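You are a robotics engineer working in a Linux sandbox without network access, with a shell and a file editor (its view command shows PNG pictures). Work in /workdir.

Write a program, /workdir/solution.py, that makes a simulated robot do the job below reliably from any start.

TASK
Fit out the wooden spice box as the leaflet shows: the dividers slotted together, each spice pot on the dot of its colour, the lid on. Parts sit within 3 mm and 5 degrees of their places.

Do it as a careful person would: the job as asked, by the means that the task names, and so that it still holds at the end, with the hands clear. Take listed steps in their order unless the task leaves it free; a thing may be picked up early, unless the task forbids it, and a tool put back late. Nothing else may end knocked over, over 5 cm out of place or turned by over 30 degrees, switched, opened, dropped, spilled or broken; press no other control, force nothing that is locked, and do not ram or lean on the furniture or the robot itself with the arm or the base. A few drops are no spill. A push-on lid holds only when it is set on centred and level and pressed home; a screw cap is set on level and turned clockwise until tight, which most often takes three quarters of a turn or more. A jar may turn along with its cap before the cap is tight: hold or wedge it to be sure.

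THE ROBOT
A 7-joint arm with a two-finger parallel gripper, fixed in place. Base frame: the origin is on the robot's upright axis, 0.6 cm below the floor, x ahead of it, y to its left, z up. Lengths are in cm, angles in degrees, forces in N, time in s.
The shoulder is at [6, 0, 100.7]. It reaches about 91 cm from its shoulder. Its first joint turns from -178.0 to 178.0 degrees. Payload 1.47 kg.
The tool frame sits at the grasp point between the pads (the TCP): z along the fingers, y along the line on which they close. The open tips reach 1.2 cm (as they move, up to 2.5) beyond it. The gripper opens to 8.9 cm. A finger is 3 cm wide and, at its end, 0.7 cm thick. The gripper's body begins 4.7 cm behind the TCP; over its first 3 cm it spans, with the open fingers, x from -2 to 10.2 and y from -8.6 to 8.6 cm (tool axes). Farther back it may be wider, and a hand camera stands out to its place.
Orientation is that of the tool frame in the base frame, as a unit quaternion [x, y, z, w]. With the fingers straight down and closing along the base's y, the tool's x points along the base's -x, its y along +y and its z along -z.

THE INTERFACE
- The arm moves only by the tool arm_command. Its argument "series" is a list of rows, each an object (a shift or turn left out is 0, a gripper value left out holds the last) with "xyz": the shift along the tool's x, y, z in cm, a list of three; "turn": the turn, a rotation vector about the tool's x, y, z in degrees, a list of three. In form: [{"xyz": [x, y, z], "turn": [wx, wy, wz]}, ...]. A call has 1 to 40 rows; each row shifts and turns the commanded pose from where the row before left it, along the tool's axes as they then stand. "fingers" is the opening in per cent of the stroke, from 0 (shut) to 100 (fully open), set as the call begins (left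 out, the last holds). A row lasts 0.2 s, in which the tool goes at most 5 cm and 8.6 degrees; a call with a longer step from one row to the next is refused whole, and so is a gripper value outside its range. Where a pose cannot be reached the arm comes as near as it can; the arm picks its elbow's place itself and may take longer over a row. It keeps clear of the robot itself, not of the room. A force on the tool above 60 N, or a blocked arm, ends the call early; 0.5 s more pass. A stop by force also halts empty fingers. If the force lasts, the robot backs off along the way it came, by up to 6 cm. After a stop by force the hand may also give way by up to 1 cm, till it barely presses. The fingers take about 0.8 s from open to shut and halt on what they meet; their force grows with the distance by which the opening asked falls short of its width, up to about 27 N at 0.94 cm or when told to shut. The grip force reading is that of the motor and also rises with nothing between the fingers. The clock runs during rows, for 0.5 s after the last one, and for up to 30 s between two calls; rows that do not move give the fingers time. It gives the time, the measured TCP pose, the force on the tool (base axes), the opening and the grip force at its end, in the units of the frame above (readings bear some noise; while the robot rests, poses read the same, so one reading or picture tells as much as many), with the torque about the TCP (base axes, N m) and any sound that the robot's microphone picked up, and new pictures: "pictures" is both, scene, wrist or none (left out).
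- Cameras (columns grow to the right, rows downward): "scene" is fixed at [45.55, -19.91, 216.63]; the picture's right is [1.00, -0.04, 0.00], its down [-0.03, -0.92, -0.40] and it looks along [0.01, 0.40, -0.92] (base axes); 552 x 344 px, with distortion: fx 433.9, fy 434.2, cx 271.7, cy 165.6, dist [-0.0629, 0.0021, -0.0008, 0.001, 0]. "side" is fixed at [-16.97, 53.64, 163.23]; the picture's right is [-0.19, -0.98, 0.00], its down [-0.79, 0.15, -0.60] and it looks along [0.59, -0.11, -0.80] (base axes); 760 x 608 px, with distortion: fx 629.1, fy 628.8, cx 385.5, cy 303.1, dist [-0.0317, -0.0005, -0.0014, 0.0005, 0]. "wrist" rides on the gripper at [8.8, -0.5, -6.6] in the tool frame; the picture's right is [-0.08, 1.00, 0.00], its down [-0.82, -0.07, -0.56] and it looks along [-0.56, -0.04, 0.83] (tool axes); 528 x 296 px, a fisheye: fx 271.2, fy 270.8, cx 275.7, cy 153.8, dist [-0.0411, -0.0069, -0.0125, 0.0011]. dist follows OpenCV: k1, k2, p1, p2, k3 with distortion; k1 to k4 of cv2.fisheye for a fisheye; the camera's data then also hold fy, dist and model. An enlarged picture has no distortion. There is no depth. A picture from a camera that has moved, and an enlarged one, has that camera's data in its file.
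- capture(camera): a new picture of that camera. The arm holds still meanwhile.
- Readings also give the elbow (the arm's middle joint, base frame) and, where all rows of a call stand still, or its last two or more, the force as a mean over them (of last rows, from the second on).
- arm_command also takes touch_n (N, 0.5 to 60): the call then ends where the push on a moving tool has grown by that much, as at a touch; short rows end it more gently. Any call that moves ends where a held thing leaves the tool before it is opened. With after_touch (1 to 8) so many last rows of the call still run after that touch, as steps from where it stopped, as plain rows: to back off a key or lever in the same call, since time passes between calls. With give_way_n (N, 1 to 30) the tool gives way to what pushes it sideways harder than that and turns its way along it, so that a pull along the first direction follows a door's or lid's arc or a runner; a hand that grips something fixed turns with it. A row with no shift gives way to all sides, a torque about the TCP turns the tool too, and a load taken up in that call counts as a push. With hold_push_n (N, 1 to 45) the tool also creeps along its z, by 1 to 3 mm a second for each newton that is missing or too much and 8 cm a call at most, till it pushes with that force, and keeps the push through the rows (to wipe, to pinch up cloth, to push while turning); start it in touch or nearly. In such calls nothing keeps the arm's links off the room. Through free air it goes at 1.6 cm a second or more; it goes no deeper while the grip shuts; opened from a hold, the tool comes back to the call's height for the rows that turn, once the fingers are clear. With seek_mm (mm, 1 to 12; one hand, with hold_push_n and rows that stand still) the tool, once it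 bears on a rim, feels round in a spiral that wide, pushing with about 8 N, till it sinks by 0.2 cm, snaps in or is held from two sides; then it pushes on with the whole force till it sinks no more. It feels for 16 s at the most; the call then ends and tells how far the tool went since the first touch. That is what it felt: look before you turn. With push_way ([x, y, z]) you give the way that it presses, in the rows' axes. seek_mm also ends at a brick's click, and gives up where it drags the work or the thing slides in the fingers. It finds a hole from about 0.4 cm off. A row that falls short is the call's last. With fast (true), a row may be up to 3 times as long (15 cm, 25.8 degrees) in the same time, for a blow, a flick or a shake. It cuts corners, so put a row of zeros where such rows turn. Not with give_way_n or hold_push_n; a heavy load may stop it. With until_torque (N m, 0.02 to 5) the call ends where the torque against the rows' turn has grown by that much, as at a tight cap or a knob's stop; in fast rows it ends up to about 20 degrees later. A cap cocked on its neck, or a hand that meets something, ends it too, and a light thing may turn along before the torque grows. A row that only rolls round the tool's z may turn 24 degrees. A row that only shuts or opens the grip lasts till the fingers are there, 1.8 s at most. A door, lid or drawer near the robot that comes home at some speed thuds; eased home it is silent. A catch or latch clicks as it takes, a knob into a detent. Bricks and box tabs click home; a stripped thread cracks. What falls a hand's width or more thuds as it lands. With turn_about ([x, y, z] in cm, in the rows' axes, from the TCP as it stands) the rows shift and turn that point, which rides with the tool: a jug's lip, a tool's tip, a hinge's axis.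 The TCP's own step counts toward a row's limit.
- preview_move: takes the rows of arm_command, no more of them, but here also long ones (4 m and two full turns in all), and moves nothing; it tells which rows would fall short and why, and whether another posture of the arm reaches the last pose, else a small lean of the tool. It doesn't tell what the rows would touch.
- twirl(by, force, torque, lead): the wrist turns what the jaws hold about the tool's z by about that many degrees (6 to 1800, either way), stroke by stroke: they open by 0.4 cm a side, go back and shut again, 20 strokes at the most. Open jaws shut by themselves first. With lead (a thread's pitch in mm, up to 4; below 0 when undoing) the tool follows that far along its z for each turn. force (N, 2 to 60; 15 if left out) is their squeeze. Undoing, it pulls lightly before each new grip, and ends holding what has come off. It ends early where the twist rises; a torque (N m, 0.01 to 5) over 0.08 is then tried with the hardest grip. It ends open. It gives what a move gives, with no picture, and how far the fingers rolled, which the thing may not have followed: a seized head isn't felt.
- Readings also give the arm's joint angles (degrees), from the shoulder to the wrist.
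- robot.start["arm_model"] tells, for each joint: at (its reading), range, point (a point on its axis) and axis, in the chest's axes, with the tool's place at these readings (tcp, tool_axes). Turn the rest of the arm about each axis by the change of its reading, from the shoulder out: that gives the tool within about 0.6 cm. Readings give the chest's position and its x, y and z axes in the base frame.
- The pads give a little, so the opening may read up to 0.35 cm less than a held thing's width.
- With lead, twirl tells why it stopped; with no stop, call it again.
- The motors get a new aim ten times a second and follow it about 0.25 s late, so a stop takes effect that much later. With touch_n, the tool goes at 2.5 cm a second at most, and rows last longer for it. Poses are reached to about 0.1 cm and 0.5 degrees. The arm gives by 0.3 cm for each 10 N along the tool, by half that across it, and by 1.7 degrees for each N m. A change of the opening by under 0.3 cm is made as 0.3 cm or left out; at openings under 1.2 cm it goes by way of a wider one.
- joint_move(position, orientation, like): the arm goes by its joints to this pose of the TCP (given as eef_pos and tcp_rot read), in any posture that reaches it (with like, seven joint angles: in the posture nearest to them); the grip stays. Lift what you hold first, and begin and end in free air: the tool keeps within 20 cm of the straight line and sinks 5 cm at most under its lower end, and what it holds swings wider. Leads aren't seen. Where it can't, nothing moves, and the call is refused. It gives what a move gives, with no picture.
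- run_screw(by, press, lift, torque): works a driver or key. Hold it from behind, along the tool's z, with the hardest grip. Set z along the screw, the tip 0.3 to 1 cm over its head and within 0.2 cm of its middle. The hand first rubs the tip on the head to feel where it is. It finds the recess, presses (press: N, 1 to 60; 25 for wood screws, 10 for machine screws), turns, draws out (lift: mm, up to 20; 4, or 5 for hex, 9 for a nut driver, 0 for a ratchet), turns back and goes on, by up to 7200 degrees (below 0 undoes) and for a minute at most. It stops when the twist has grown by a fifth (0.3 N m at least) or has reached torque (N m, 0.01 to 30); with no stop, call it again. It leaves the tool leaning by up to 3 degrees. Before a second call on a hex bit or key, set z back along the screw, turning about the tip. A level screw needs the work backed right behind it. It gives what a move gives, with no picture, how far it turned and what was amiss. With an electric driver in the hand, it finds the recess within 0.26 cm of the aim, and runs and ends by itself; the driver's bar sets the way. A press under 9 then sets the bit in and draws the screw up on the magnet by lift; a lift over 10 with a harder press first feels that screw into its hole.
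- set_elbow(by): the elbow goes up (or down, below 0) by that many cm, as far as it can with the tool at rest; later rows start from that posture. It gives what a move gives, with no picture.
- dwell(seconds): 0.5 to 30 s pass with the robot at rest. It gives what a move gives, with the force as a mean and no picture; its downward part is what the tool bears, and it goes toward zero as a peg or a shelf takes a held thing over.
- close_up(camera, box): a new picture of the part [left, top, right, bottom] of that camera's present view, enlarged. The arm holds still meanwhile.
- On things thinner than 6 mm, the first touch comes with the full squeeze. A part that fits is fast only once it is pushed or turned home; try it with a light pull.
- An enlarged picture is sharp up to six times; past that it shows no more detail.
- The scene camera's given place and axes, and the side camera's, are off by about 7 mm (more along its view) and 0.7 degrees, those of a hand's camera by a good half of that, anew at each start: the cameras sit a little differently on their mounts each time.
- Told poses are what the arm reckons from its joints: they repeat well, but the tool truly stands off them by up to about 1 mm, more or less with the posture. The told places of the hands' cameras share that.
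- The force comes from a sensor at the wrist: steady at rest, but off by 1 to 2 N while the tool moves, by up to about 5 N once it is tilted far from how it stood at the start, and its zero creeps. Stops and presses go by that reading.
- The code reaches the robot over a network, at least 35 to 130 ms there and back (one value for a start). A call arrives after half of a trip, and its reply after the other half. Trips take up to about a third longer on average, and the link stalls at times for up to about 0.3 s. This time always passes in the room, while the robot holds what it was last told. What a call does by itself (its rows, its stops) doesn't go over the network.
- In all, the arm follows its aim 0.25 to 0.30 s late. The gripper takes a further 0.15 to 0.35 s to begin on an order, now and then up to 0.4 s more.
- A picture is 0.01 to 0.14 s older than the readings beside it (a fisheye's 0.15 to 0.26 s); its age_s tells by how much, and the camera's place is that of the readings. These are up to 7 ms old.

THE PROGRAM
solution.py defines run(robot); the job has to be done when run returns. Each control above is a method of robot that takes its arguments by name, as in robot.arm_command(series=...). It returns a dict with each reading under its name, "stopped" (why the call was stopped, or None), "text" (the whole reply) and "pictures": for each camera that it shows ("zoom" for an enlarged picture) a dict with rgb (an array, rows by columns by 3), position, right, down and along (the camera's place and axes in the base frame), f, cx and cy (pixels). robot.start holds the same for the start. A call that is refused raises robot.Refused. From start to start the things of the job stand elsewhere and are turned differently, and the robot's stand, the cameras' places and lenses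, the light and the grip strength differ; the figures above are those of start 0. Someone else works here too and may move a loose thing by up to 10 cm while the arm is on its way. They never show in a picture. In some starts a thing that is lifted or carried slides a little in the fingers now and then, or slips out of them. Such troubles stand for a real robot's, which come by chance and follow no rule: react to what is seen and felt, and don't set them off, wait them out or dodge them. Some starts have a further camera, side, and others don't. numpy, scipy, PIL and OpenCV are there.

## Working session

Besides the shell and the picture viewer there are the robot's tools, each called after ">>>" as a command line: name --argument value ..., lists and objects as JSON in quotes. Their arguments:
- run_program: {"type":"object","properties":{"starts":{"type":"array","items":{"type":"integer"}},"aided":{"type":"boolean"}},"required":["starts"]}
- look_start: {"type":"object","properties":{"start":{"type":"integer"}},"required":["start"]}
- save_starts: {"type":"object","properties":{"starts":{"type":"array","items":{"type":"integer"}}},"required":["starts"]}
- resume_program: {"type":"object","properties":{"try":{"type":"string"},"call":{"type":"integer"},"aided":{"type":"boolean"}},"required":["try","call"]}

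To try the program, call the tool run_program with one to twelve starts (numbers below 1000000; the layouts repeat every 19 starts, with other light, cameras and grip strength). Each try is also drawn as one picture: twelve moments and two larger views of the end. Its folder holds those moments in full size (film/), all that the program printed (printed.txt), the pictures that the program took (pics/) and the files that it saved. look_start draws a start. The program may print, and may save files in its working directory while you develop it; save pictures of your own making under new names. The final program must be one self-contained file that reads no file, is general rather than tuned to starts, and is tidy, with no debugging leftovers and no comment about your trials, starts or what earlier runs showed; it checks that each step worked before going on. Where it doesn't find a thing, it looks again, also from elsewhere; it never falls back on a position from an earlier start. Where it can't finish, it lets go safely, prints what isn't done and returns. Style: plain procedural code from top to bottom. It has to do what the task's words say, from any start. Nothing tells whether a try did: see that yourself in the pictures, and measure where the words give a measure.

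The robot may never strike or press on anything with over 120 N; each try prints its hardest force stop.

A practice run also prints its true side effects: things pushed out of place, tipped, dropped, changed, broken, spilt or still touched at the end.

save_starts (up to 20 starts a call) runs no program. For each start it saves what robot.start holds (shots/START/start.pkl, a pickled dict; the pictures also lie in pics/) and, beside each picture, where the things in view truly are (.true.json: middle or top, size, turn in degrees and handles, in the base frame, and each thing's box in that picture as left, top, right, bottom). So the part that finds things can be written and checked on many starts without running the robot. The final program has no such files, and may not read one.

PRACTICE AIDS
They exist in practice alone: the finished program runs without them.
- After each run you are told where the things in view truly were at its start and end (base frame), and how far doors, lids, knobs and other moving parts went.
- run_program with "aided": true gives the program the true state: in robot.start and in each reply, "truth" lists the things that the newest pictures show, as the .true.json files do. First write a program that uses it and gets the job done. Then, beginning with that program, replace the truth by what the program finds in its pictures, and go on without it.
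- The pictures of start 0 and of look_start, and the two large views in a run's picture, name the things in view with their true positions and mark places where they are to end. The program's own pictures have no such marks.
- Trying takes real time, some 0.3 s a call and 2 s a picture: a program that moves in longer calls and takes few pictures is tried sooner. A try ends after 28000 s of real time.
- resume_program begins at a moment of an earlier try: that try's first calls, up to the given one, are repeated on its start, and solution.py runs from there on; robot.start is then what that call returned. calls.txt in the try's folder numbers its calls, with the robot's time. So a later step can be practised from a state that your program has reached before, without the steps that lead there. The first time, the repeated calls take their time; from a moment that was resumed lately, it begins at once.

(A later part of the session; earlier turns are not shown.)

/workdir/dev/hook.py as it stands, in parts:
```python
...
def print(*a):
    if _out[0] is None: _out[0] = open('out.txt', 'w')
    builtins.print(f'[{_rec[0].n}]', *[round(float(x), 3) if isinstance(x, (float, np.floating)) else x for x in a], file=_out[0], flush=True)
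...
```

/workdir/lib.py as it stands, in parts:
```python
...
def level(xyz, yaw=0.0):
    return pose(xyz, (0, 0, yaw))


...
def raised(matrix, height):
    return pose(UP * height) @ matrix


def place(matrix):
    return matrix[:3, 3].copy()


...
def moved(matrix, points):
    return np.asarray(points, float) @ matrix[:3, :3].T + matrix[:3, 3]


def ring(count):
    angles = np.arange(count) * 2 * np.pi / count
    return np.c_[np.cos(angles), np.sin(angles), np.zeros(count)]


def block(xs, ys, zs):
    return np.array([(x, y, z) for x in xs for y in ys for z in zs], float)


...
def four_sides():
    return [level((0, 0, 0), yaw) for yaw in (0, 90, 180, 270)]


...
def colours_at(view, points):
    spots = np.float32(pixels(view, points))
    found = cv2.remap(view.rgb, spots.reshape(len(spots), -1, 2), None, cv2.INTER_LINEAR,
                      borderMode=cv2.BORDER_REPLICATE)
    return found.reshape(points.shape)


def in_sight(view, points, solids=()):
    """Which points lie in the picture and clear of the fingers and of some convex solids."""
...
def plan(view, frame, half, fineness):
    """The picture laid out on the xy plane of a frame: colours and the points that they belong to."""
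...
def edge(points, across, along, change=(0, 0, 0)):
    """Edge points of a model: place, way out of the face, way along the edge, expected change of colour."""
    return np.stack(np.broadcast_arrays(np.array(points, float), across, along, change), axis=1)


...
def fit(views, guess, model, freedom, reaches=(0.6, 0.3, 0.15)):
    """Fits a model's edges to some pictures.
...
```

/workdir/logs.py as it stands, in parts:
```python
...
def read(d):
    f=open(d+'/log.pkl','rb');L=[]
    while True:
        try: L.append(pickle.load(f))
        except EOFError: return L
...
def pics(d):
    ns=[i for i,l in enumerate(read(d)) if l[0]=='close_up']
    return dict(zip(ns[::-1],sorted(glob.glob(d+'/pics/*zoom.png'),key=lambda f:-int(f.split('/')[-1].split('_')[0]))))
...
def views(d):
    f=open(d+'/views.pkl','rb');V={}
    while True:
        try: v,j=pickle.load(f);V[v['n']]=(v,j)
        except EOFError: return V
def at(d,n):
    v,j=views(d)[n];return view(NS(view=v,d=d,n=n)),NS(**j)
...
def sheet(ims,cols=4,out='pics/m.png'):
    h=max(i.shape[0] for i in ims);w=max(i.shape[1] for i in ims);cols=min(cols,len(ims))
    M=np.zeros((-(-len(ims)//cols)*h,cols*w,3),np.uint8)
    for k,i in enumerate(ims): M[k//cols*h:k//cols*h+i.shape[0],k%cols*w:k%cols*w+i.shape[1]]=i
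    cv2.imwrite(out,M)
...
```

>>> run_program --starts '[0,1,3,4,5,6]' --aided true

```text
start 0: the program ran to its end; ended at 91 s after 51 calls; force stops 0; side effects: masala pale0 is still touched; picture: runs/011_start0/film.png
truly, at the start (base frame, cm): wooden spice box middle [53.1, 39.1, 76.6], turned -45.0 degrees; pale divider middle [60.5, 6.8, 76.7], turned 128.0 degrees; dark divider middle [63.2, 8.9, 76.7], turned 128.0 degrees; pale divider middle [68.5, 13.1, 76.7], turned -52.0 degrees; dark divider middle [65.9, 11.0, 76.7], turned -52.0 degrees; yellow spice pot middle [29.9, 56.9, 77.2], turned 14.0 degrees; red spice pot middle [41.7, 55.5, 77.2], turned -169.0 degrees; green spice pot middle [33.7, 62.2, 77.2], turned -30.0 degrees; black spice pot middle [31.7, 41.9, 77.2], turned 106.0 degrees; white spice pot middle [17.1, 53.3, 77.2], turned -47.0 degrees; brown spice pot middle [37.3, 51.3, 77.2], turned 62.0 degrees; pink spice pot middle [24.9, 61.4, 77.2], turned 107.0 degrees; orange spice pot middle [28.2, 67.7, 77.2], turned 132.0 degrees; purple spice pot middle [25.8, 48.8, 77.2], turned 49.0 degrees; spice box lid middle [84.2, 25.5, 77.9], turned -35.0 degrees; divider rest middle [64.5, 9.9, 75.4], turned -52.0 degrees
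truly, at the end (base frame, cm): wooden spice box middle [51.4, 40.9, 76.6], turned -42.0 degrees; pale divider middle [52.4, 44.4, 96.8], turned 136.0 degrees; dark divider middle [63.2, 8.9, 76.7], turned 128.0 degrees; pale divider middle [68.5, 13.1, 76.7], turned -52.0 degrees; dark divider middle [65.9, 11.0, 76.7], turned -52.0 degrees; yellow spice pot middle [29.9, 56.9, 77.2], turned 14.0 degrees; red spice pot middle [41.7, 55.5, 77.2], turned -169.0 degrees; green spice pot middle [33.7, 62.2, 77.2], turned -30.0 degrees; black spice pot middle [31.7, 41.9, 77.2], turned 106.0 degrees; white spice pot middle [17.1, 53.3, 77.2], turned -47.0 degrees; brown spice pot middle [37.3, 51.3, 77.2], turned 62.0 degrees; pink spice pot middle [24.9, 61.4, 77.2], turned 107.0 degrees; orange spice pot middle [28.2, 67.7, 77.2], turned 132.0 degrees; purple spice pot middle [25.8, 48.8, 77.2], turned 49.0 degrees; spice box lid middle [84.2, 25.5, 77.9], turned -35.0 degrees; leaflet middle [70.9, 70.4, 87.9], turned -51.0 degrees

start 1: the program ran to its end; ended at 203 s after 119 calls; force stops 0; side effects: masala dark0 is still touched; picture: runs/011_start1/film.png
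truly, at the start (base frame, cm): wooden spice box middle [62.0, 21.6, 76.5], turned -37.0 degrees; pale divider middle [71.2, -7.3, 76.6], turned 127.0 degrees; dark divider middle [68.5, -9.3, 76.6], turned 127.0 degrees; pale divider middle [74.0, -5.3, 76.6], turned 127.0 degrees; dark divider middle [76.7, -3.2, 76.6], turned 127.0 degrees; yellow spice pot middle [39.4, 38.9, 77.2], turned -175.0 degrees; red spice pot middle [45.1, 33.5, 77.2], turned 61.0 degrees; green spice pot middle [46.8, 45.2, 77.2], turned 26.0 degrees; black spice pot middle [32.4, 37.4, 77.2], turned -8.0 degrees; white spice pot middle [39.8, 55.0, 77.2], turned -96.0 degrees; brown spice pot middle [33.4, 44.6, 77.2], turned 98.0 degrees; pink spice pot middle [37.2, 30.2, 77.2], turned 136.0 degrees; orange spice pot middle [50.7, 38.3, 77.2], turned -29.0 degrees; purple spice pot middle [26.1, 42.1, 77.2], turned -151.0 degrees; spice box lid middle [88.9, 9.3, 77.8], turned -40.0 degrees; white parts tray middle [39.6, 41.3, 75.2], turned -46.0 degrees
truly, at the end (base frame, cm): wooden spice box middle [59.7, 18.1, 76.5], turned -36.0 degrees; pale divider middle [57.7, 15.4, 76.8], turned 144.0 degrees; dark divider middle [62.2, 16.3, 97.3], turned -126.0 degrees; pale divider middle [61.6, 20.8, 76.8], turned 144.0 degrees; dark divider middle [57.0, 20.1, 76.8], turned -126.0 degrees; yellow spice pot middle [39.4, 38.9, 77.2], turned -175.0 degrees; red spice pot middle [45.1, 33.5, 77.2], turned 61.0 degrees; green spice pot middle [46.8, 45.2, 77.2], turned 26.0 degrees; black spice pot middle [32.4, 37.4, 77.2], turned -8.0 degrees; white spice pot middle [39.8, 55.0, 77.2], turned -96.0 degrees; brown spice pot middle [33.4, 44.6, 77.2], turned 98.0 degrees; pink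 spice pot middle [37.2, 30.2, 77.2], turned 136.0 degrees; orange spice pot middle [50.7, 38.3, 77.2], turned -29.0 degrees; purple spice pot middle [26.1, 42.1, 77.2], turned -151.0 degrees; spice box lid middle [88.9, 9.3, 77.8], turned -40.0 degrees; divider rest middle [72.6, -6.3, 75.3], turned -53.0 degrees

start 3: the program ran to its end; ended at 672 s after 369 calls; force stops 0; side effects: masala lid is still touched; picture: runs/011_start3/film.png
truly, at the start (base frame, cm): wooden spice box middle [47.5, 26.4, 76.8], turned -47.0 degrees; pale divider middle [64.5, -0.6, 76.9], turned 135.0 degrees; dark divider middle [57.3, -7.9, 76.9], turned -45.0 degrees; pale divider middle [62.1, -3.0, 76.9], turned 135.0 degrees; dark divider middle [59.7, -5.4, 76.9], turned -45.0 degrees; yellow spice pot middle [26.2, 57.0, 77.4], turned -164.0 degrees; red spice pot middle [13.3, 44.0, 77.4], turned -6.0 degrees; green spice pot middle [18.1, 50.6, 77.4], turned 137.0 degrees; black spice pot middle [18.2, 39.9, 77.4], turned 21.0 degrees; white spice pot middle [30.5, 40.8, 77.4], turned 85.0 degrees; brown spice pot middle [25.1, 37.5, 77.4], turned -40.0 degrees; pink spice pot middle [23.4, 47.1, 77.4], turned -156.0 degrees; orange spice pot middle [29.2, 51.5, 77.4], turned 64.0 degrees; purple spice pot middle [34.3, 46.6, 77.4], turned 128.0 degrees; spice box lid middle [74.4, 14.8, 78.0], turned -51.0 degrees; white parts tray middle [24.5, 46.7, 75.4], turned -41.0 degrees
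truly, at the end (base frame, cm): wooden spice box middle [47.4, 26.4, 76.8], turned -47.0 degrees; pale divider middle [49.8, 28.7, 77.1], turned 133.0 degrees; dark divider middle [45.1, 28.9, 77.1], turned 43.0 degrees; pale divider middle [44.9, 24.1, 77.1], turned 133.0 degrees; dark divider middle [49.7, 23.9, 77.1], turned 43.0 degrees; yellow spice pot middle [42.8, 21.8, 77.8], turned -116.0 degrees; red spice pot middle [52.4, 31.0, 77.8], turned 11.0 degrees; green spice pot middle [56.8, 26.1, 77.8], turned 168.0 degrees; black spice pot middle [42.8, 31.3, 77.8], turned 36.0 degrees; white spice pot middle [47.3, 26.5, 77.8], turned 64.0 degrees; brown spice pot middle [51.9, 21.6, 77.8], turned -19.0 degrees; pink spice pot middle [37.9, 26.6, 77.8], turned -148.0 degrees; orange spice pot middle [29.2, 51.5, 77.4], turned 64.0 degrees; purple spice pot middle [47.0, 17.0, 77.8], turned 177.0 degrees; spice box lid middle [47.3, 26.4, 95.9], turned -47.0 degrees; white parts tray middle [24.5, 46.7, 75.4], turned -41.0 degrees

start 4: the program ran to its end; ended at 673 s after 378 calls; force stops 0; side effects: masala lid is still touched; picture: runs/011_start4/film.png
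truly, at the start (base frame, cm): wooden spice box middle [57.2, 19.9, 75.5], turned -46.0 degrees; pale divider middle [71.5, -8.1, 75.6], turned 143.0 degrees; dark divider middle [69.4, -10.8, 75.6], turned 143.0 degrees; pale divider middle [73.6, -5.4, 75.6], turned 143.0 degrees; dark divider middle [67.4, -13.5, 75.6], turned 143.0 degrees; yellow spice pot middle [22.2, 44.2, 76.1], turned -37.0 degrees; red spice pot middle [25.6, 30.0, 76.1], turned -96.0 degrees; green spice pot middle [17.5, 37.1, 76.1], turned 18.0 degrees; black spice pot middle [41.7, 39.2, 76.1], turned 26.0 degrees; white spice pot middle [31.3, 36.4, 76.1], turned -126.0 degrees; brown spice pot middle [36.7, 32.5, 76.1], turned -109.0 degrees; pink spice pot middle [35.5, 42.8, 76.1], turned -180.0 degrees; orange spice pot middle [31.8, 28.5, 76.1], turned -96.0 degrees; purple spice pot middle [30.9, 48.9, 76.1], turned 42.0 degrees; spice box lid middle [82.2, 9.3, 76.8], turned -40.0 degrees; white parts tray middle [30.3, 38.0, 74.2], turned -33.0 degrees
truly, at the end (base frame, cm): wooden spice box middle [57.2, 19.9, 75.5], turned -46.0 degrees; pale divider middle [54.8, 17.6, 75.8], turned 134.0 degrees; dark divider middle [59.5, 17.4, 75.8], turned -136.0 degrees; pale divider middle [59.6, 22.2, 75.8], turned 134.0 degrees; dark divider middle [54.9, 22.3, 75.8], turned -136.0 degrees; yellow spice pot middle [57.5, 29.3, 76.5], turned -10.0 degrees; red spice pot middle [62.0, 24.5, 76.5], turned -84.0 degrees; green spice pot middle [66.7, 19.6, 76.5], turned 34.0 degrees; black spice pot middle [52.6, 24.7, 76.5], turned 76.0 degrees; white spice pot middle [57.2, 19.9, 76.5], turned -103.0 degrees; brown spice pot middle [61.7, 15.0, 76.5], turned -122.0 degrees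; pink spice pot middle [48.1, 20.1, 76.5], turned -137.0 degrees; orange spice pot middle [52.3, 15.2, 76.5], turned -85.0 degrees; purple spice pot middle [37.0, 33.6, 76.4], turned 100.0 degrees; spice box lid middle [57.1, 19.9, 94.5], turned -47.0 degrees; white parts tray middle [30.3, 38.1, 74.2], turned -33.0 degrees

start 5: the program ran to its end; ended at 605 s after 339 calls; force stops 0; side effects: masala lid is still touched; picture: runs/011_start5/film.png
truly, at the start (base frame, cm): wooden spice box middle [54.5, 26.2, 76.2], turned -49.0 degrees; pale divider middle [57.4, -4.8, 76.3], turned 129.0 degrees; dark divider middle [60.1, -2.7, 76.3], turned 129.0 degrees; pale divider middle [65.3, 1.6, 76.3], turned -51.0 degrees; dark divider middle [62.7, -0.5, 76.3], turned -51.0 degrees; yellow spice pot middle [44.1, 45.5, 76.9], turned 13.0 degrees; red spice pot middle [30.7, 52.6, 76.9], turned -67.0 degrees; green spice pot middle [30.4, 35.8, 76.9], turned 8.0 degrees; black spice pot middle [25.0, 50.2, 76.9], turned -48.0 degrees; white spice pot middle [26.8, 43.0, 76.9], turned -36.0 degrees; brown spice pot middle [41.4, 51.7, 76.9], turned 159.0 degrees; pink spice pot middle [35.8, 48.7, 76.9], turned 119.0 degrees; orange spice pot middle [38.3, 39.7, 76.9], turned 143.0 degrees; purple spice pot middle [35.7, 57.5, 76.9], turned 83.0 degrees; spice box lid middle [81.7, 10.3, 77.5], turned -49.0 degrees; white parts tray middle [34.6, 48.0, 74.9], turned -54.0 degrees
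truly, at the end (base frame, cm): wooden spice box middle [54.7, 26.2, 76.2], turned -49.0 degrees; pale divider middle [57.2, 28.4, 76.5], turned 131.0 degrees; dark divider middle [52.5, 28.7, 76.5], turned -138.0 degrees; pale divider middle [52.2, 24.0, 76.5], turned -49.0 degrees; dark divider middle [56.9, 23.7, 76.5], turned 41.0 degrees; yellow spice pot middle [55.3, 35.7, 77.2], turned 69.0 degrees; red spice pot middle [59.7, 30.6, 77.2], turned -66.0 degrees; green spice pot middle [64.2, 25.6, 77.2], turned 18.0 degrees; black spice pot middle [50.3, 31.3, 77.2], turned -21.0 degrees; white spice pot middle [54.7, 26.2, 77.2], turned -14.0 degrees; brown spice pot middle [59.1, 21.2, 77.2], turned 159.0 degrees; pink spice pot middle [45.5, 26.8, 77.2], turned 166.0 degrees; orange spice pot middle [49.7, 21.8, 77.2], turned 178.0 degrees; purple spice pot middle [60.1, 29.3, 98.6], turned 107.0 degrees; spice box lid middle [54.4, 26.2, 95.6], turned -49.0 degrees; divider rest middle [61.4, -1.6, 75.0], turned -51.0 degrees

start 6: the program ran to its end; ended at 112 s after 75 calls; force stops 0; side effects: masala pale1 is still touched; picture: runs/011_start6/film.png
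truly, at the start (base frame, cm): wooden spice box middle [55.3, 21.9, 76.9], turned -49.0 degrees; pale divider middle [60.5, -12.4, 77.0], turned 129.0 degrees; dark divider middle [65.8, -8.1, 77.0], turned 129.0 degrees; pale divider middle [68.4, -6.0, 77.0], turned 129.0 degrees; dark divider middle [63.1, -10.2, 77.0], turned 129.0 degrees; yellow spice pot middle [37.5, 45.3, 77.5], turned 153.0 degrees; red spice pot middle [20.5, 43.2, 77.5], turned -12.0 degrees; green spice pot middle [38.1, 36.1, 77.5], turned -108.0 degrees; black spice pot middle [29.4, 29.5, 77.5], turned 130.0 degrees; white spice pot middle [44.4, 40.4, 77.5], turned -63.0 degrees; brown spice pot middle [25.7, 36.1, 77.5], turned -42.0 degrees; pink spice pot middle [34.7, 52.0, 77.5], turned 39.0 degrees; orange spice pot middle [31.9, 40.3, 77.5], turned 26.0 degrees; purple spice pot middle [27.3, 48.1, 77.5], turned 130.0 degrees; spice box lid middle [83.5, 4.6, 78.1], turned -37.0 degrees; white parts tray middle [32.9, 40.5, 75.5], turned -51.0 degrees
truly, at the end (base frame, cm): wooden spice box middle [54.9, 22.6, 76.9], turned -49.0 degrees; pale divider middle [60.5, -12.4, 77.0], turned 129.0 degrees; dark divider middle [65.8, -8.1, 77.0], turned 129.0 degrees; pale divider middle [57.3, 24.9, 97.1], turned 131.0 degrees; dark divider middle [63.1, -10.2, 77.0], turned 129.0 degrees; yellow spice pot middle [37.5, 45.3, 77.5], turned 153.0 degrees; red spice pot middle [20.5, 43.2, 77.5], turned -12.0 degrees; green spice pot middle [38.1, 36.1, 77.5], turned -108.0 degrees; black spice pot middle [29.4, 29.5, 77.5], turned 130.0 degrees; white spice pot middle [44.4, 40.4, 77.5], turned -63.0 degrees; brown spice pot middle [25.7, 36.1, 77.5], turned -42.0 degrees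; pink spice pot middle [34.7, 52.0, 77.5], turned 39.0 degrees; orange spice pot middle [31.9, 40.3, 77.5], turned 26.0 degrees; purple spice pot middle [27.3, 48.1, 77.5], turned 130.0 degrees; spice box lid middle [83.5, 4.6, 78.1], turned -37.0 degrees; leaflet middle [76.6, 49.1, 88.1], turned -50.0 degrees
```

```bash
cd /workdir; python3 score.py 011; du -sh runs; df -h . | tail -1
```

```text
011_start0 {'divider': 36.41, 'pot': 36.56, 'lid': 36.3} reach 0 ['block back pale divider@41:0.589', 'block back pale divider@47:1.082'] [51] Not done: back pale divider, front pale divid
011_start1 {'divider': 6.71, 'pot': 48.34, 'lid': 30.57} reach 0 ['block right dark divider@107:3.418', 'block right dark divider@115:1.706'] [119] Not done: right dark divider, yellow pot, re
011_start3 {'divider': 0.06, 'pot': 32.56, 'lid': 15.65} reach 2 ['block back pale divider@39:0.445', 'drop brown pot@228', 'drop lid@340'] [369] Not done: purple pot, lid
011_start4 {'divider': 0.08, 'pot': 30.59, 'lid': 15.55} reach 0 ['drop white pot@220', 'drop purple pot@325'] [378] Not done: purple pot, lid
011_start5 {'divider': 0.02, 'pot': 25.47, 'lid': 15.95} reach 0 ['drop lid@319'] [339] Not done: purple pot, lid
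011_start6 {'divider': 35.72, 'pot': 44.13, 'lid': 33.87} reach 0 ['block back pale divider@43:0.575', 'block back pale divider@49:0.962', 'block back pale divider@59:0.866', 'block back pale divider@73:0.73'] [75] Not done: back pale divider, front pale divid
507M	runs
/dev/vda        252G  2.1G   80G   3% /
```

```bash
cd /workdir && cat > o.sh <<'E'
#!/bin/bash
sed 's/  */ /g; s/\[ /[/g' runs/$1/out.txt | awk -F'[][]' -v a=$2 -v b=$3 '$2>=a && $2<=b' | grep -v -e "${4:-xxxx}" | cut -c1-110
E
chmod +x o.sh; ./o.sh 011_start0 24 60 ' off '; echo; ./o.sh 011_start6 24 50 ' off '; echo; ./o.sh 011_start1 100 120 ' off '; python3 - <<'E'
import logs,numpy as np
for d in ('011_start0','011_start1','011_start6','011_start3'):
    L=logs.read('runs/'+d);last=None;o=[]
    for i,(n,k,r) in enumerate(L):
        for t in r.get('truth',[]):
            if 'wooden' in t['name']:
                if last is None or np.linalg.norm(np.subtract(last,t['centre']))>.15: o.append((i,t['centre']));last=t['centre']
    print(d,o)
L=logs.read('runs/011_start0')
for i in (39,41,47): print(L[i][2]['text'][:140].replace('\n','|'),L[i][2]['stopped'])
E
```

```text
[24] see back pale divider 0.926 [-0.18 0.03 -0.06] [0. 0. -0.09]
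[27] grip 0.59 [-1. 0. 0.63] 180.0 [0.1, 0.3, 0.3]
[32] see back pale divider 0.973 [-0.01 0.03 -0.05] [-0. -0.58 -0.28]
[32] box 1.0 [-0.03 -0.03 0. ] -0.031
[34] see back pale divider 1.0 [0. -0.04 0. ] [0. 0. -0.24]
[34] box 0.985 [0.02 0.02 0. ] -0.028
[36] see back pale divider 0.95 [0. -0. 0.] [-0. -0. -0.02]
[36] box 0.985 [-0.02 0.02 0. ] 0.004
[38] see back pale divider 1.0 [0. 0. 0.] [0. -0. 0.02]
[38] box 0.974 [0.02 -0.01 0. ] -0.001
[40] see back pale divider 1.0 [-0. -0. 0.] [0. 0. -0.]
[40] box 0.985 [-0. -0.01 0. ] -0.004
[41] down 0.589 [-0.1, 0.5, 0.6] [0.0, 0.02, 0.01]
[44] see back pale divider 0.975 [-0.09 0.01 -0.06] [0. -0.96 -0.01]
[44] box 1.0 [-0.01 0.01 0. ] 0.214
[46] see back pale divider 0.829 [0. -0.03 0. ] [-0. 0. -0.15]
[46] box 0.952 [0.02 0.02 0. ] -0.019
[47] down 1.082 [0.0, 0.1, 1.8] [0.08, 0.12, 0.03]
[50] see back pale divider 0.95 [-0.02 0.01 -0.06] [-0. -0.98 0. ]
[50] box 0.155 [0.84 0.12 0. ] 2.385
[51] Not done: back pale divider, front pale divider, left dark divider, right dark divider, yellow pot, red p

[24] see back pale divider 0.926 [-0.1 -0.05 0.39] [0. 0. 0.02]
[27] grip 0.6 [-1.01 0. 0.66] 180.0 [-0.2, 0.1, 0.4]
[32] see back pale divider 0.972 [-0.13 -0.01 -0.07] [0. -2.81 0.42]
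[32] box 0.992 [0.02 0.05 0. ] 0.063
[34] see back pale divider 0.806 [0. 0.01 0. ] [-0. 0. 0.05]
[34] box 0.983 [0.03 -0.02 0. ] -0.05
[36] see back pale divider 0.806 [0. -0. 0.] [0. 0. -0.01]
[36] box 0.945 [-0.03 -0.01 0. ] -0.034
[38] see back pale divider 0.806 [-0. -0. 0.] [0. 0. -0.]
[38] box 0.966 [0.01 -0. 0. ] 0.0
[40] see back pale divider 0.806 [0. 0. 0.] [-0. 0. 0.02]
[40] box 0.983 [-0. 0.03 0. ] -0.01
[42] see back pale divider 0.806 [-0. -0. -0.] [-0. -0. -0.03]
[42] box 0.955 [0.01 -0.01 0. ] 0.008
[43] down 0.575 [-0.7, -0.3, -0.3] [0.01, 0.02, 0.08]
[46] see back pale divider 1.0 [-0.01 0. -0.05] [0. -0.94 0.02]
[46] box 0.952 [-0.16 0.04 0. ] -0.02
[48] see back pale divider 0.811 [-0. 0.02 0. ] [-0. -0. 0.09]
[48] box 0.943 [-0.03 -0.03 0. ] -0.019
[49] down 0.962 [0.2, 0.0, -0.2] [0.02, 0.05, 0.0]

[100] see right dark divider 0.795 [-0. 0.01 0. ] [0. 0. -0.01]
[100] box 0.913 [0.04 -0. 0. ] 0.024
[102] see right dark divider 0.846 [0. -0. 0.] [-0. -0. 0.02]
[102] box 0.914 [-0.01 -0.01 0. ] 0.018
[104] see right dark divider 0.846 [0. 0. 0.] [0. 0. -0.03]
[104] box 0.919 [0.02 0.01 0. ] 0.019
[106] see right dark divider 0.846 [-0. -0. 0.] [-0. 0. -0.04]
[106] box 0.912 [-0.01 -0. 0. ] -0.013
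[107] down 3.418 [0.3, 0.0, 0.8] [0.03, 0.03, 0.01]
[110] see right dark divider 0.8 [-0.19 -0. 0.01] [-0. 2.31 -0.12]
[110] box 0.928 [-0. 0.08 0. ] -0.059
[112] see right dark divider 0.825 [0. 0. -0.] [-0. 0. 0.02]
[112] box 0.874 [0.02 -0.01 0. ] 0.077
[114] see right dark divider 0.825 [-0. -0. -0.] [-0. -0. -0.01]
[114] box 0.904 [-0. -0. 0.] -0.01
[115] down 1.706 [2.3, 1.2, -1.8] [0.12, -0.15, -0.07]
[118] see right dark divider 0.821 [0.02 -0.02 0.01] [0. 0.3 -0.29]
[118] box 0.115 [0.14 -0.04 0. ] 0.809
[119] Not done: right dark divider, yellow pot, red pot, green pot, black pot, white pot, brown pot, pink pot,
011_start0 [(0, [53.1, 39.1, 76.6]), (49, [51.4, 40.9, 76.6])]
011_start1 [(0, [62.0, 21.6, 76.5]), (116, [61.9, 21.4, 78.6]), (117, [59.7, 18.1, 76.5])]
011_start6 [(0, [55.3, 21.9, 76.9]), (51, [54.9, 22.4, 76.9]), (61, [54.9, 22.6, 76.9])]
011_start3 [(0, [47.5, 26.4, 76.8])]
time: 73.2|eef_pos: [56.07, 40.86, 82.93]|tcp_rot: [0.926, -0.378, 0.005, 0.002]|force: [-0.2, 0.1, 0.1]|mean force: [-0.13, 0.19, -0.01]|wr None
time: 76.8|eef_pos: [56.11, 40.87, 79.73]|tcp_rot: [0.925, -0.379, 0.002, 0.0]|force: [-0.1, 0.5, 0.6]|wrist_torque: [0.0, 0.02, 0.01]|width stopped in row 13: the force on the tool changed by as much as was asked; the commanded pose now lies on the row's line, as far along as the tool got
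time: 85.2|eef_pos: [56.03, 41.06, 80.3]|tcp_rot: [0.926, -0.376, 0.008, 0.003]|force: [0.0, 0.1, 1.8]|wrist_torque: [0.08, 0.12, 0.03]|widt stopped in row 12: the force on the tool changed by as much as was asked; the commanded pose now lies on the row's line, as far along as the tool got
```

```bash
cd /workdir && ./o.sh 011_start3 110 150 ' off \| box '; ./o.sh 011_start3 222 250 ' off \| box ';  ./o.sh 011_start3 328 370 ' off '; echo; ./o.sh 011_start4 210 225 ; ./o.sh 011_start4 318 380 ' off '; echo; ./o.sh 011_start5 285 340 ' off '
```

```text
[110] see right dark divider 0.951 [-0.03 -0.02 0. ] [-0. 0.23 -0.01]
[112] see right dark divider 0.902 [0. 0. 0.] [0. -0. 0.]
[114] see right dark divider 0.78 [0. 0. 0.] [-0. 0. -0.]
[116] see right dark divider 0.78 [0. 0. 0.] [-0. -0. 0.02]
[117] down 0.079 [-0.3, -0.2, 0.9] [0.04, -0.05, 0.0]
[122] see right dark divider 0.926 [-0.26 0.07 0. ] [0. 0. -0.05]
[122] PART yellow pot 0 208.9
[135] PART red pot 0 232.7
[139] see red pot 1.0 [-0.06 -0.09 0. ] [0. 0. 0.]
[143] see red pot 1.0 [-0.04 0.01 -0.01] [0. 0. 0.]
[146] grip 4.82 [-0.07 0. 1.22] 180.0 [-0.2, 0.1, 0.0]
[223] see brown pot 1.0 [-0.03 0. -0.03] [0. 0. 0.]
[226] grip 4.79 [-0.01 0. 1.27] 180.0 [-0.3, 0.2, 0.3]
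[228] !! ['stopped in row 3: the held thing left the tool; the commanded pose is now the measured one']
[230] DROP brown pot
[239] PART brown pot 1 434.8
[241] see brown pot 1.0 [-0.03 -0.08 0. ] [0. 0. 0.]
[245] see brown pot 1.0 [-0. 0.03 -0.03] [0. 0. 0.]
[248] grip 4.9 [0.02 0. 1.25] 180.0 [-0.2, 0.5, 0.3]
[331] see lid 0.91 [-0.15 0.06 0. ] [0. 0. -0.26]
[335] see lid 0.665 [-0.08 -0.04 0.19] [0. 0. 0.09]
[338] grip 2.77 [-0.83 0. 3.4 ] 159.0 [-0.3, 0.1, 0.4]
[340] !! ['stopped in row 3: the held thing left the tool; the commanded pose is now the measured one']
[342] DROP lid
[350] !! ['out of reach, approached as far as the arm can: row 8 (row 8: the arm is stretched; short by 0.3 cm
[351] !! ['out of reach, approached as far as the arm can: row 1 (row 1: the arm is stretched; short by 0.8 cm
[354] PART lid 1 643.3
[356] see lid 0.892 [-0.17 0.11 0. ] [0. 0. -0.16]
[360] see lid 0.648 [-0.08 -0.05 0.19] [0. 0. 0.11]
[363] grip 2.77 [-0.82 0. 3.38] 159.0 [-0.1, 0.2, 0.5]
[368] see lid 0.809 [0.01 -0.04 0.01] [-0.15 -0.28 -0.02]
[368] box 0.401 [0.07 0.05 0. ] 0.118
[369] Not done: purple pot, lid

[210] box 0.772 [-0.01 -0. 0. ] 0.028
[210] see black pot 1.0 [0.04 0.01 0. ] [0. 0. 0.]
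[210] PART white pot 0 364.9
[212] see white pot 1.0 [-0.22 -0.28 0. ] [0. 0. 0.]
[216] see white pot 0.819 [-0. -0.01 0.01] [0. 0. 0.]
[219] grip 4.8 [0.03 0. 1.21] 180.0 [0.3, 0.4, 0.4]
[220] !! ['stopped in row 4: the held thing left the tool; the commanded pose is now the measured one']
[223] DROP white pot
[320] see purple pot 1.0 [-0.03 -0.04 0.04] [0. 0. 0.]
[323] grip 4.88 [-0. 0. 1.25] 180.0 [0.2, 0.1, 0.3]
[325] !! ['stopped in row 3: the held thing left the tool; the commanded pose is now the measured one']
[327] DROP purple pot
[336] PART purple pot 1 603.1
[344] see purple pot 0.42
[350] see purple pot 0.42
[350] PART lid 0 626.9
[352] see lid 0.898 [-0.2 -0.11 0. ] [0. 0. -0.1]
[356] see lid 0.42
[363] see lid 0.799 [-0.02 0.15 0. ] [0. 0. 0.1]
[367] see lid 0.563 [-0.18 -0.01 0.2 ] [0. 0. 0.21]
[370] grip 2.75 [-0.84 0. 3.31] 159.0 [-0.3, 1.3, 0.0]
[375] see lid 0.682 [-0.01 -0.08 -0.17] [0.88 -0.32 0.38]
[375] box 0.516 [-0.09 -0.02 0. ] 0.289
[377] see lid 0.656 [-0.01 0. -0. ] [-0.03 -0.12 0.01]
[377] box 0.382 [0.03 0.08 0. ] -0.43
[378] Not done: purple pot, lid

[286] see orange pot 0.981 [-0. -0. -0.] [-0. -0.01 -0. ]
[286] box 0.617 [0. -0.02 0. ] 0.134
[287] down -0.002 [-0.5, -0.2, 2.2] [-0.05, -0.09, 0.01]
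[292] box 0.522 [0.03 0.03 0. ] -0.15
[292] see orange pot 1.0 [-0.01 0.09 0. ] [0. 0. -0.]
[292] PART purple pot 0 521.9
[294] see purple pot 1.0 [-0.03 -0.07 0. ] [0. 0. 0.]
[298] see purple pot 0.903 [-0.01 -0.06 0.02] [0. 0. 0.]
[301] grip 4.86 [0.02 0. 1.28] 180.0 [-0.6, -0.2, -0.1]
[306] see purple pot 1.0 [-0.01 -0.06 0.01] [-0. 0.27 0. ]
[306] box 0.396 [-0.17 -0.17 0. ] 1.146
[306] PART lid 0 550.0
[311] see lid 0.824 [0.08 0.04 0. ] [0. 0. 0.14]
[315] see lid 0.519 [-0.16 -0.07 0.23] [0. 0. 0.14]
[319] DROP lid
[324] PART lid 1 577.8
[326] see lid 0.83 [0.01 0.11 0. ] [0. 0. 0.14]
[330] see lid 0.538 [-0.07 -0.24 -0.16] [0. 0. 0.07]
[333] grip 2.75 [-0.77 0. 3.35] 159.0 [-1.5, -0.5, -0.4]
[338] see lid 0.629 [-0.01 -0.14 0.04] [0.7 0.4 0.16]
[338] box 0.355 [-0.03 0. 0. ] 0.142
[339] Not done: purple pot, lid
```

```bash
cd /workdir
python3 logs.py 011_start3 124 126 335 368 011_start4 338 011_start5 292 306 338
```

```text
Traceback (most recent call last):
  File "/workdir/logs.py", line 48, in <module>
    im=draw(view(X[0]),[(x.pose,x.edges) for x in X]) if X else np.uint8(255*(cv2.imread(pics(d)[int(a)])/255)**.7)
                                                                                         ~~~~~~~^^^^^^^^
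KeyError: 338
```

View /workdir/pics/m.png

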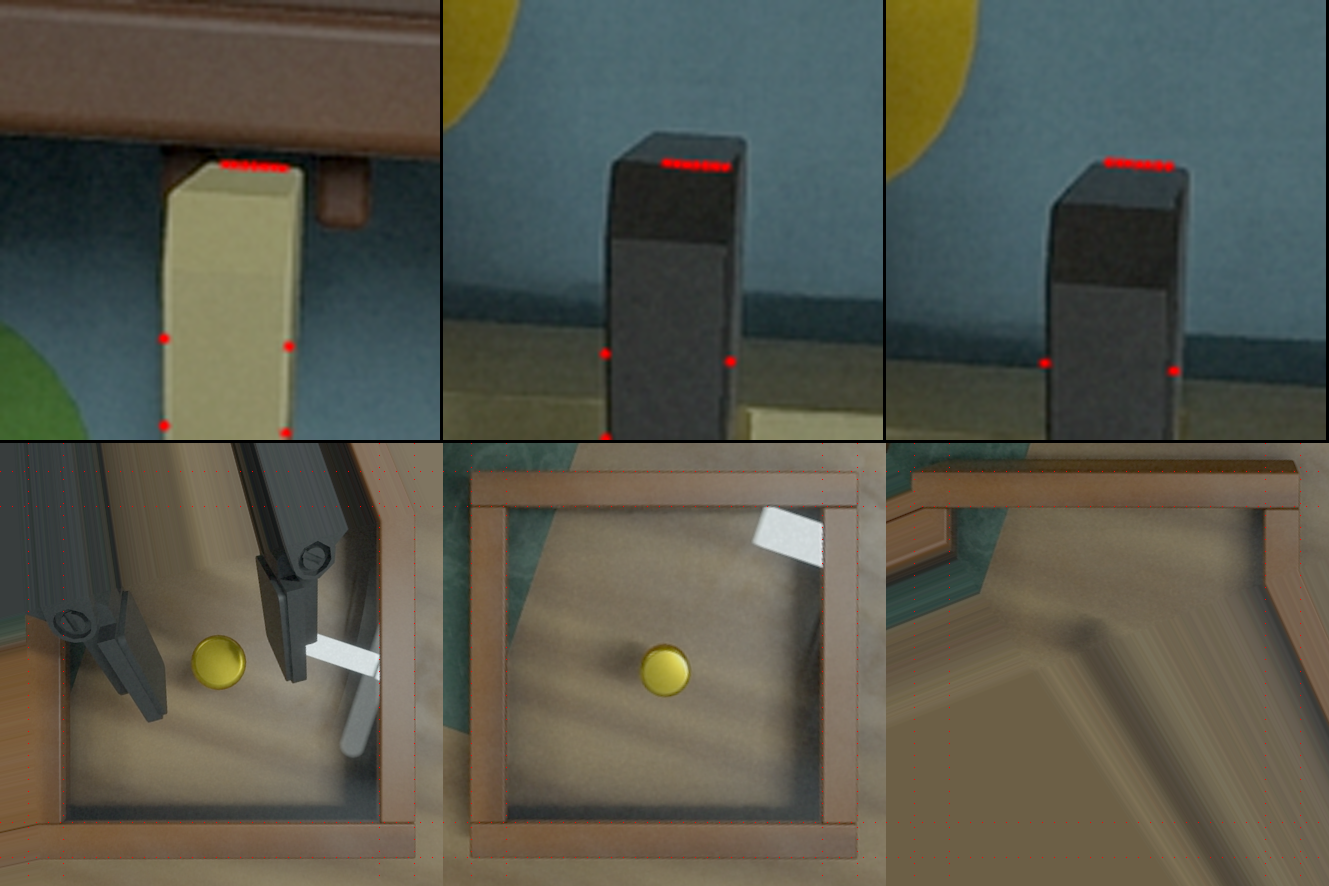

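```bash
cd /workdir && python3 -c "
import logs
print([n for n in logs.pics('runs/011_start4') if 320<n<352],[n for n in logs.pics('runs/011_start3') if 120<n<140])
L=logs.read('runs/011_start4');print([t for t in L[344][2]['truth'] if 'purple' in t['name']])"; python3 logs.py 011_start3 124 335 368 011_start4 344 377 011_start5 292 306 338
```

```text
[350, 348, 346, 344, 342, 340, 336, 334, 332, 330] [139, 137, 135, 133, 131, 129, 126, 124, 122]
[{'name': 'purple spice pot', 'centre': [37.0, 33.6, 76.4], 'size': [4.9, 4.9, 4.4], 'yaw': 100.0, 'tilt': 90, 'foot_top_z': [72.9, 79.8]}]
```

View /workdir/pics/m.png

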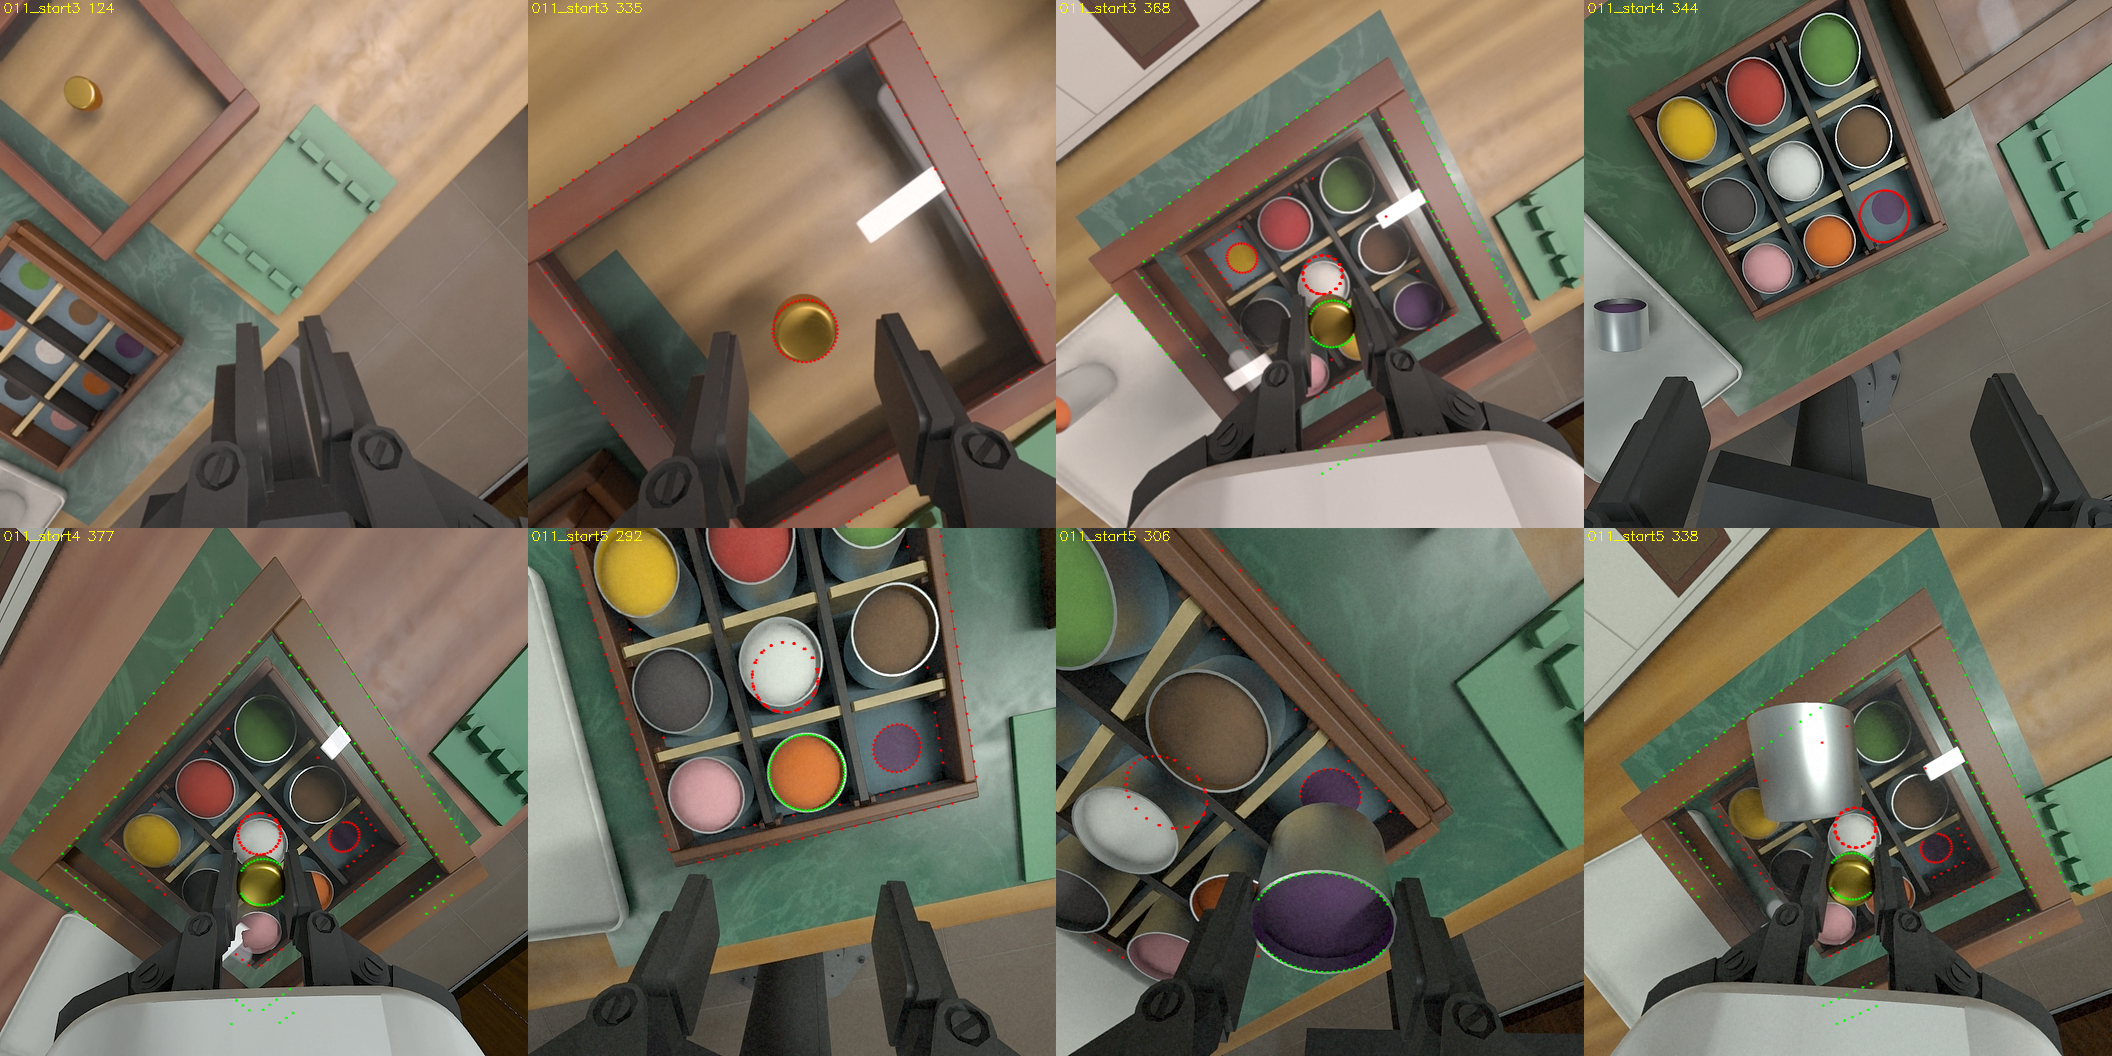

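```bash
cd /workdir && cat > t3.py <<'E'
from lib import *
import logs,pickle,glob,sys
np.set_printoptions(precision=2,suppress=True,linewidth=220)
D=[]
for d in sum([glob.glob(f'runs/{a}_*') for a in sys.argv[1:]],[]):
    L=logs.read(d);V=logs.views(d)
    for n in list(V)[8:]:
        T=[t for t in L[n][2].get('truth',[]) if 'pot' in t['name'] and t['tilt']<3]
        if not T or 'colours' not in V[n][1] or V[n][0]['camera'][2,3]-V[n][1]['table']<24: continue
        v,job=logs.at(d,n)
        for t in T:
            P=np.add(t['centre'],(0,0,1.9))+np.vstack([ring(12)*.6,ring(12)*1.2])
            if in_sight(v,P).all() and norm((P[0]-place(v.camera))[:2])<24: D.append((d,n,t['name'].split()[0],np.median(colours_at(v,P),axis=0),job.colours))
pickle.dump(D,open('cols_'+sys.argv[1]+'.pkl','wb'))
for d in sorted({x[0] for x in D}):
    for c in ('yellow','orange','red'):
        X=[x for x in D if x[0]==d and x[2]==c]
        if len(X)>5: print(d,c,X[0][4][c].round(),*[x[3].round().astype(int) for x in X[:7]])
E
python3 t3.py 011
cat > t4.py <<'E'
import lib
from lib import *
import logs,pickle,glob,sys
np.set_printoptions(precision=2,suppress=True,linewidth=220)
ims=[]
for d,ns in (('011_start3',(331,335)),('011_start4',(352,356,363)),('011_start5',(311,315))):
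    d='runs/'+d;L=logs.read(d);t=[t for t in L[ns[0]][2]['truth'] if 'lid' in t['name']][0]
    for n in ns:
        v,job=logs.at(d,n);P=level(np.r_[t['centre'][:2],job.table+3.6],t['yaw'])
        def sq(h): return lambda view,f:(lambda e:e[in_sight(view,moved(f,e[:,0]))])(np.vstack([edge(moved(s,block([h],np.linspace(-8.5,8.5,24),[0])),np.sign(h-10)*s[:3,0],.35*s[:3,1]) for s in four_sides()]))
        o=[]
        for h in (9.3,11.35):
            Q,sh=fit([v],P,sq(h),(1,1,1,0,0,2),(.35,.2,.12));o+=[place(inv(P)@Q),sh]
        print(d,n,round(norm(place(v.camera)-place(P)),1),*o)
        K=raised(P,2.9);im=np.uint8(255*(plan(v,K,2.5,50)[0][...,::-1]/255)**.7).copy();cv2.circle(im,(125,125),70,(0,0,255),1);cv2.putText(im,str(moved(inv(K),place(v.camera)).round()),(3,12),0,.45,(0,255,255),1);ims.append(im)
logs.sheet(ims,7)
E
python3 t4.py
```

```text
runs/011_start3 yellow [185. 133.  19.] [210 141  40] [181 121  33] [184 122  34] [200 134  38] [198 133  37] [207 139  40] [203 136  39]
runs/011_start3 orange [219.  98.  24.] [208  86  45] [180  73  37] [182  75  39] [198  81  42] [197  81  42] [206  86  45] [200  83  44]
runs/011_start3 red [174.  52.  32.] [157  46  46] [137  38  39] [164  49  48] [163  49  49] [157  46  46] [157  46  46] [169  51  51]
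runs/011_start4 yellow [150. 115.  20.] [155 116  11] [185 139  16] [179 134  15] [145 108  10] [182 136  15] [182 137  15] [184 138  15]
runs/011_start4 orange [178.  81.  31.] [171  72  23] [174  74  23] [166  70  22] [164  69  21] [170  72  22] [179  76  24] [175  74  24]
runs/011_start4 red [140.  42.  35.] [131  37  29] [140  39  32] [151  44  36] [138  39  31] [142  41  33] [137  39  31] [142  40  33]
runs/011_start5 yellow [135. 109.  14.] [167 128  21] [160 123  19] [174 132  21] [174 134  22] [176 135  22] [139 105  16] [172 132  21]
runs/011_start5 orange [160.  77.  21.] [130  55  19] [147  62  22] [111  45  14] [173  77  29] [174  77  29] [162  71  25] [156  68  24]
runs/011_start5 red [128.  39.  24.] [124  36  31] [125  37  31] [138  42  36] [143  44  37] [133  40  33] [137  41  34] [135  41  34]
runs/011_start3 331 40.1 [ 0.02 -0.08  0.19] [0.9] [-0.03  0.    0.06] [0.98]
runs/011_start3 335 18.1 [ 0.03 -0.09  0.28] [0.76] [-0.06 -0.09  0.14] [0.88]
runs/011_start4 352 43.8 [-0.12  0.11  0.42] [0.89] [ 0.26 -0.04 -0.23] [1.]
runs/011_start4 356 29.0 [0. 0. 0.] [0.] [ 0.23 -0.    0.15] [1.]
runs/011_start4 363 40.5 [0.15 0.03 0.32] [0.94] [0.05 0.23 0.01] [1.]
runs/011_start5 311 39.2 [-0.03 -0.02  0.37] [1.] [-0.11  0.18  0.03] [1.]
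runs/011_start5 315 19.4 [0.11 0.02 0.28] [0.83] [ 0.   -0.05  0.11] [0.92]
```

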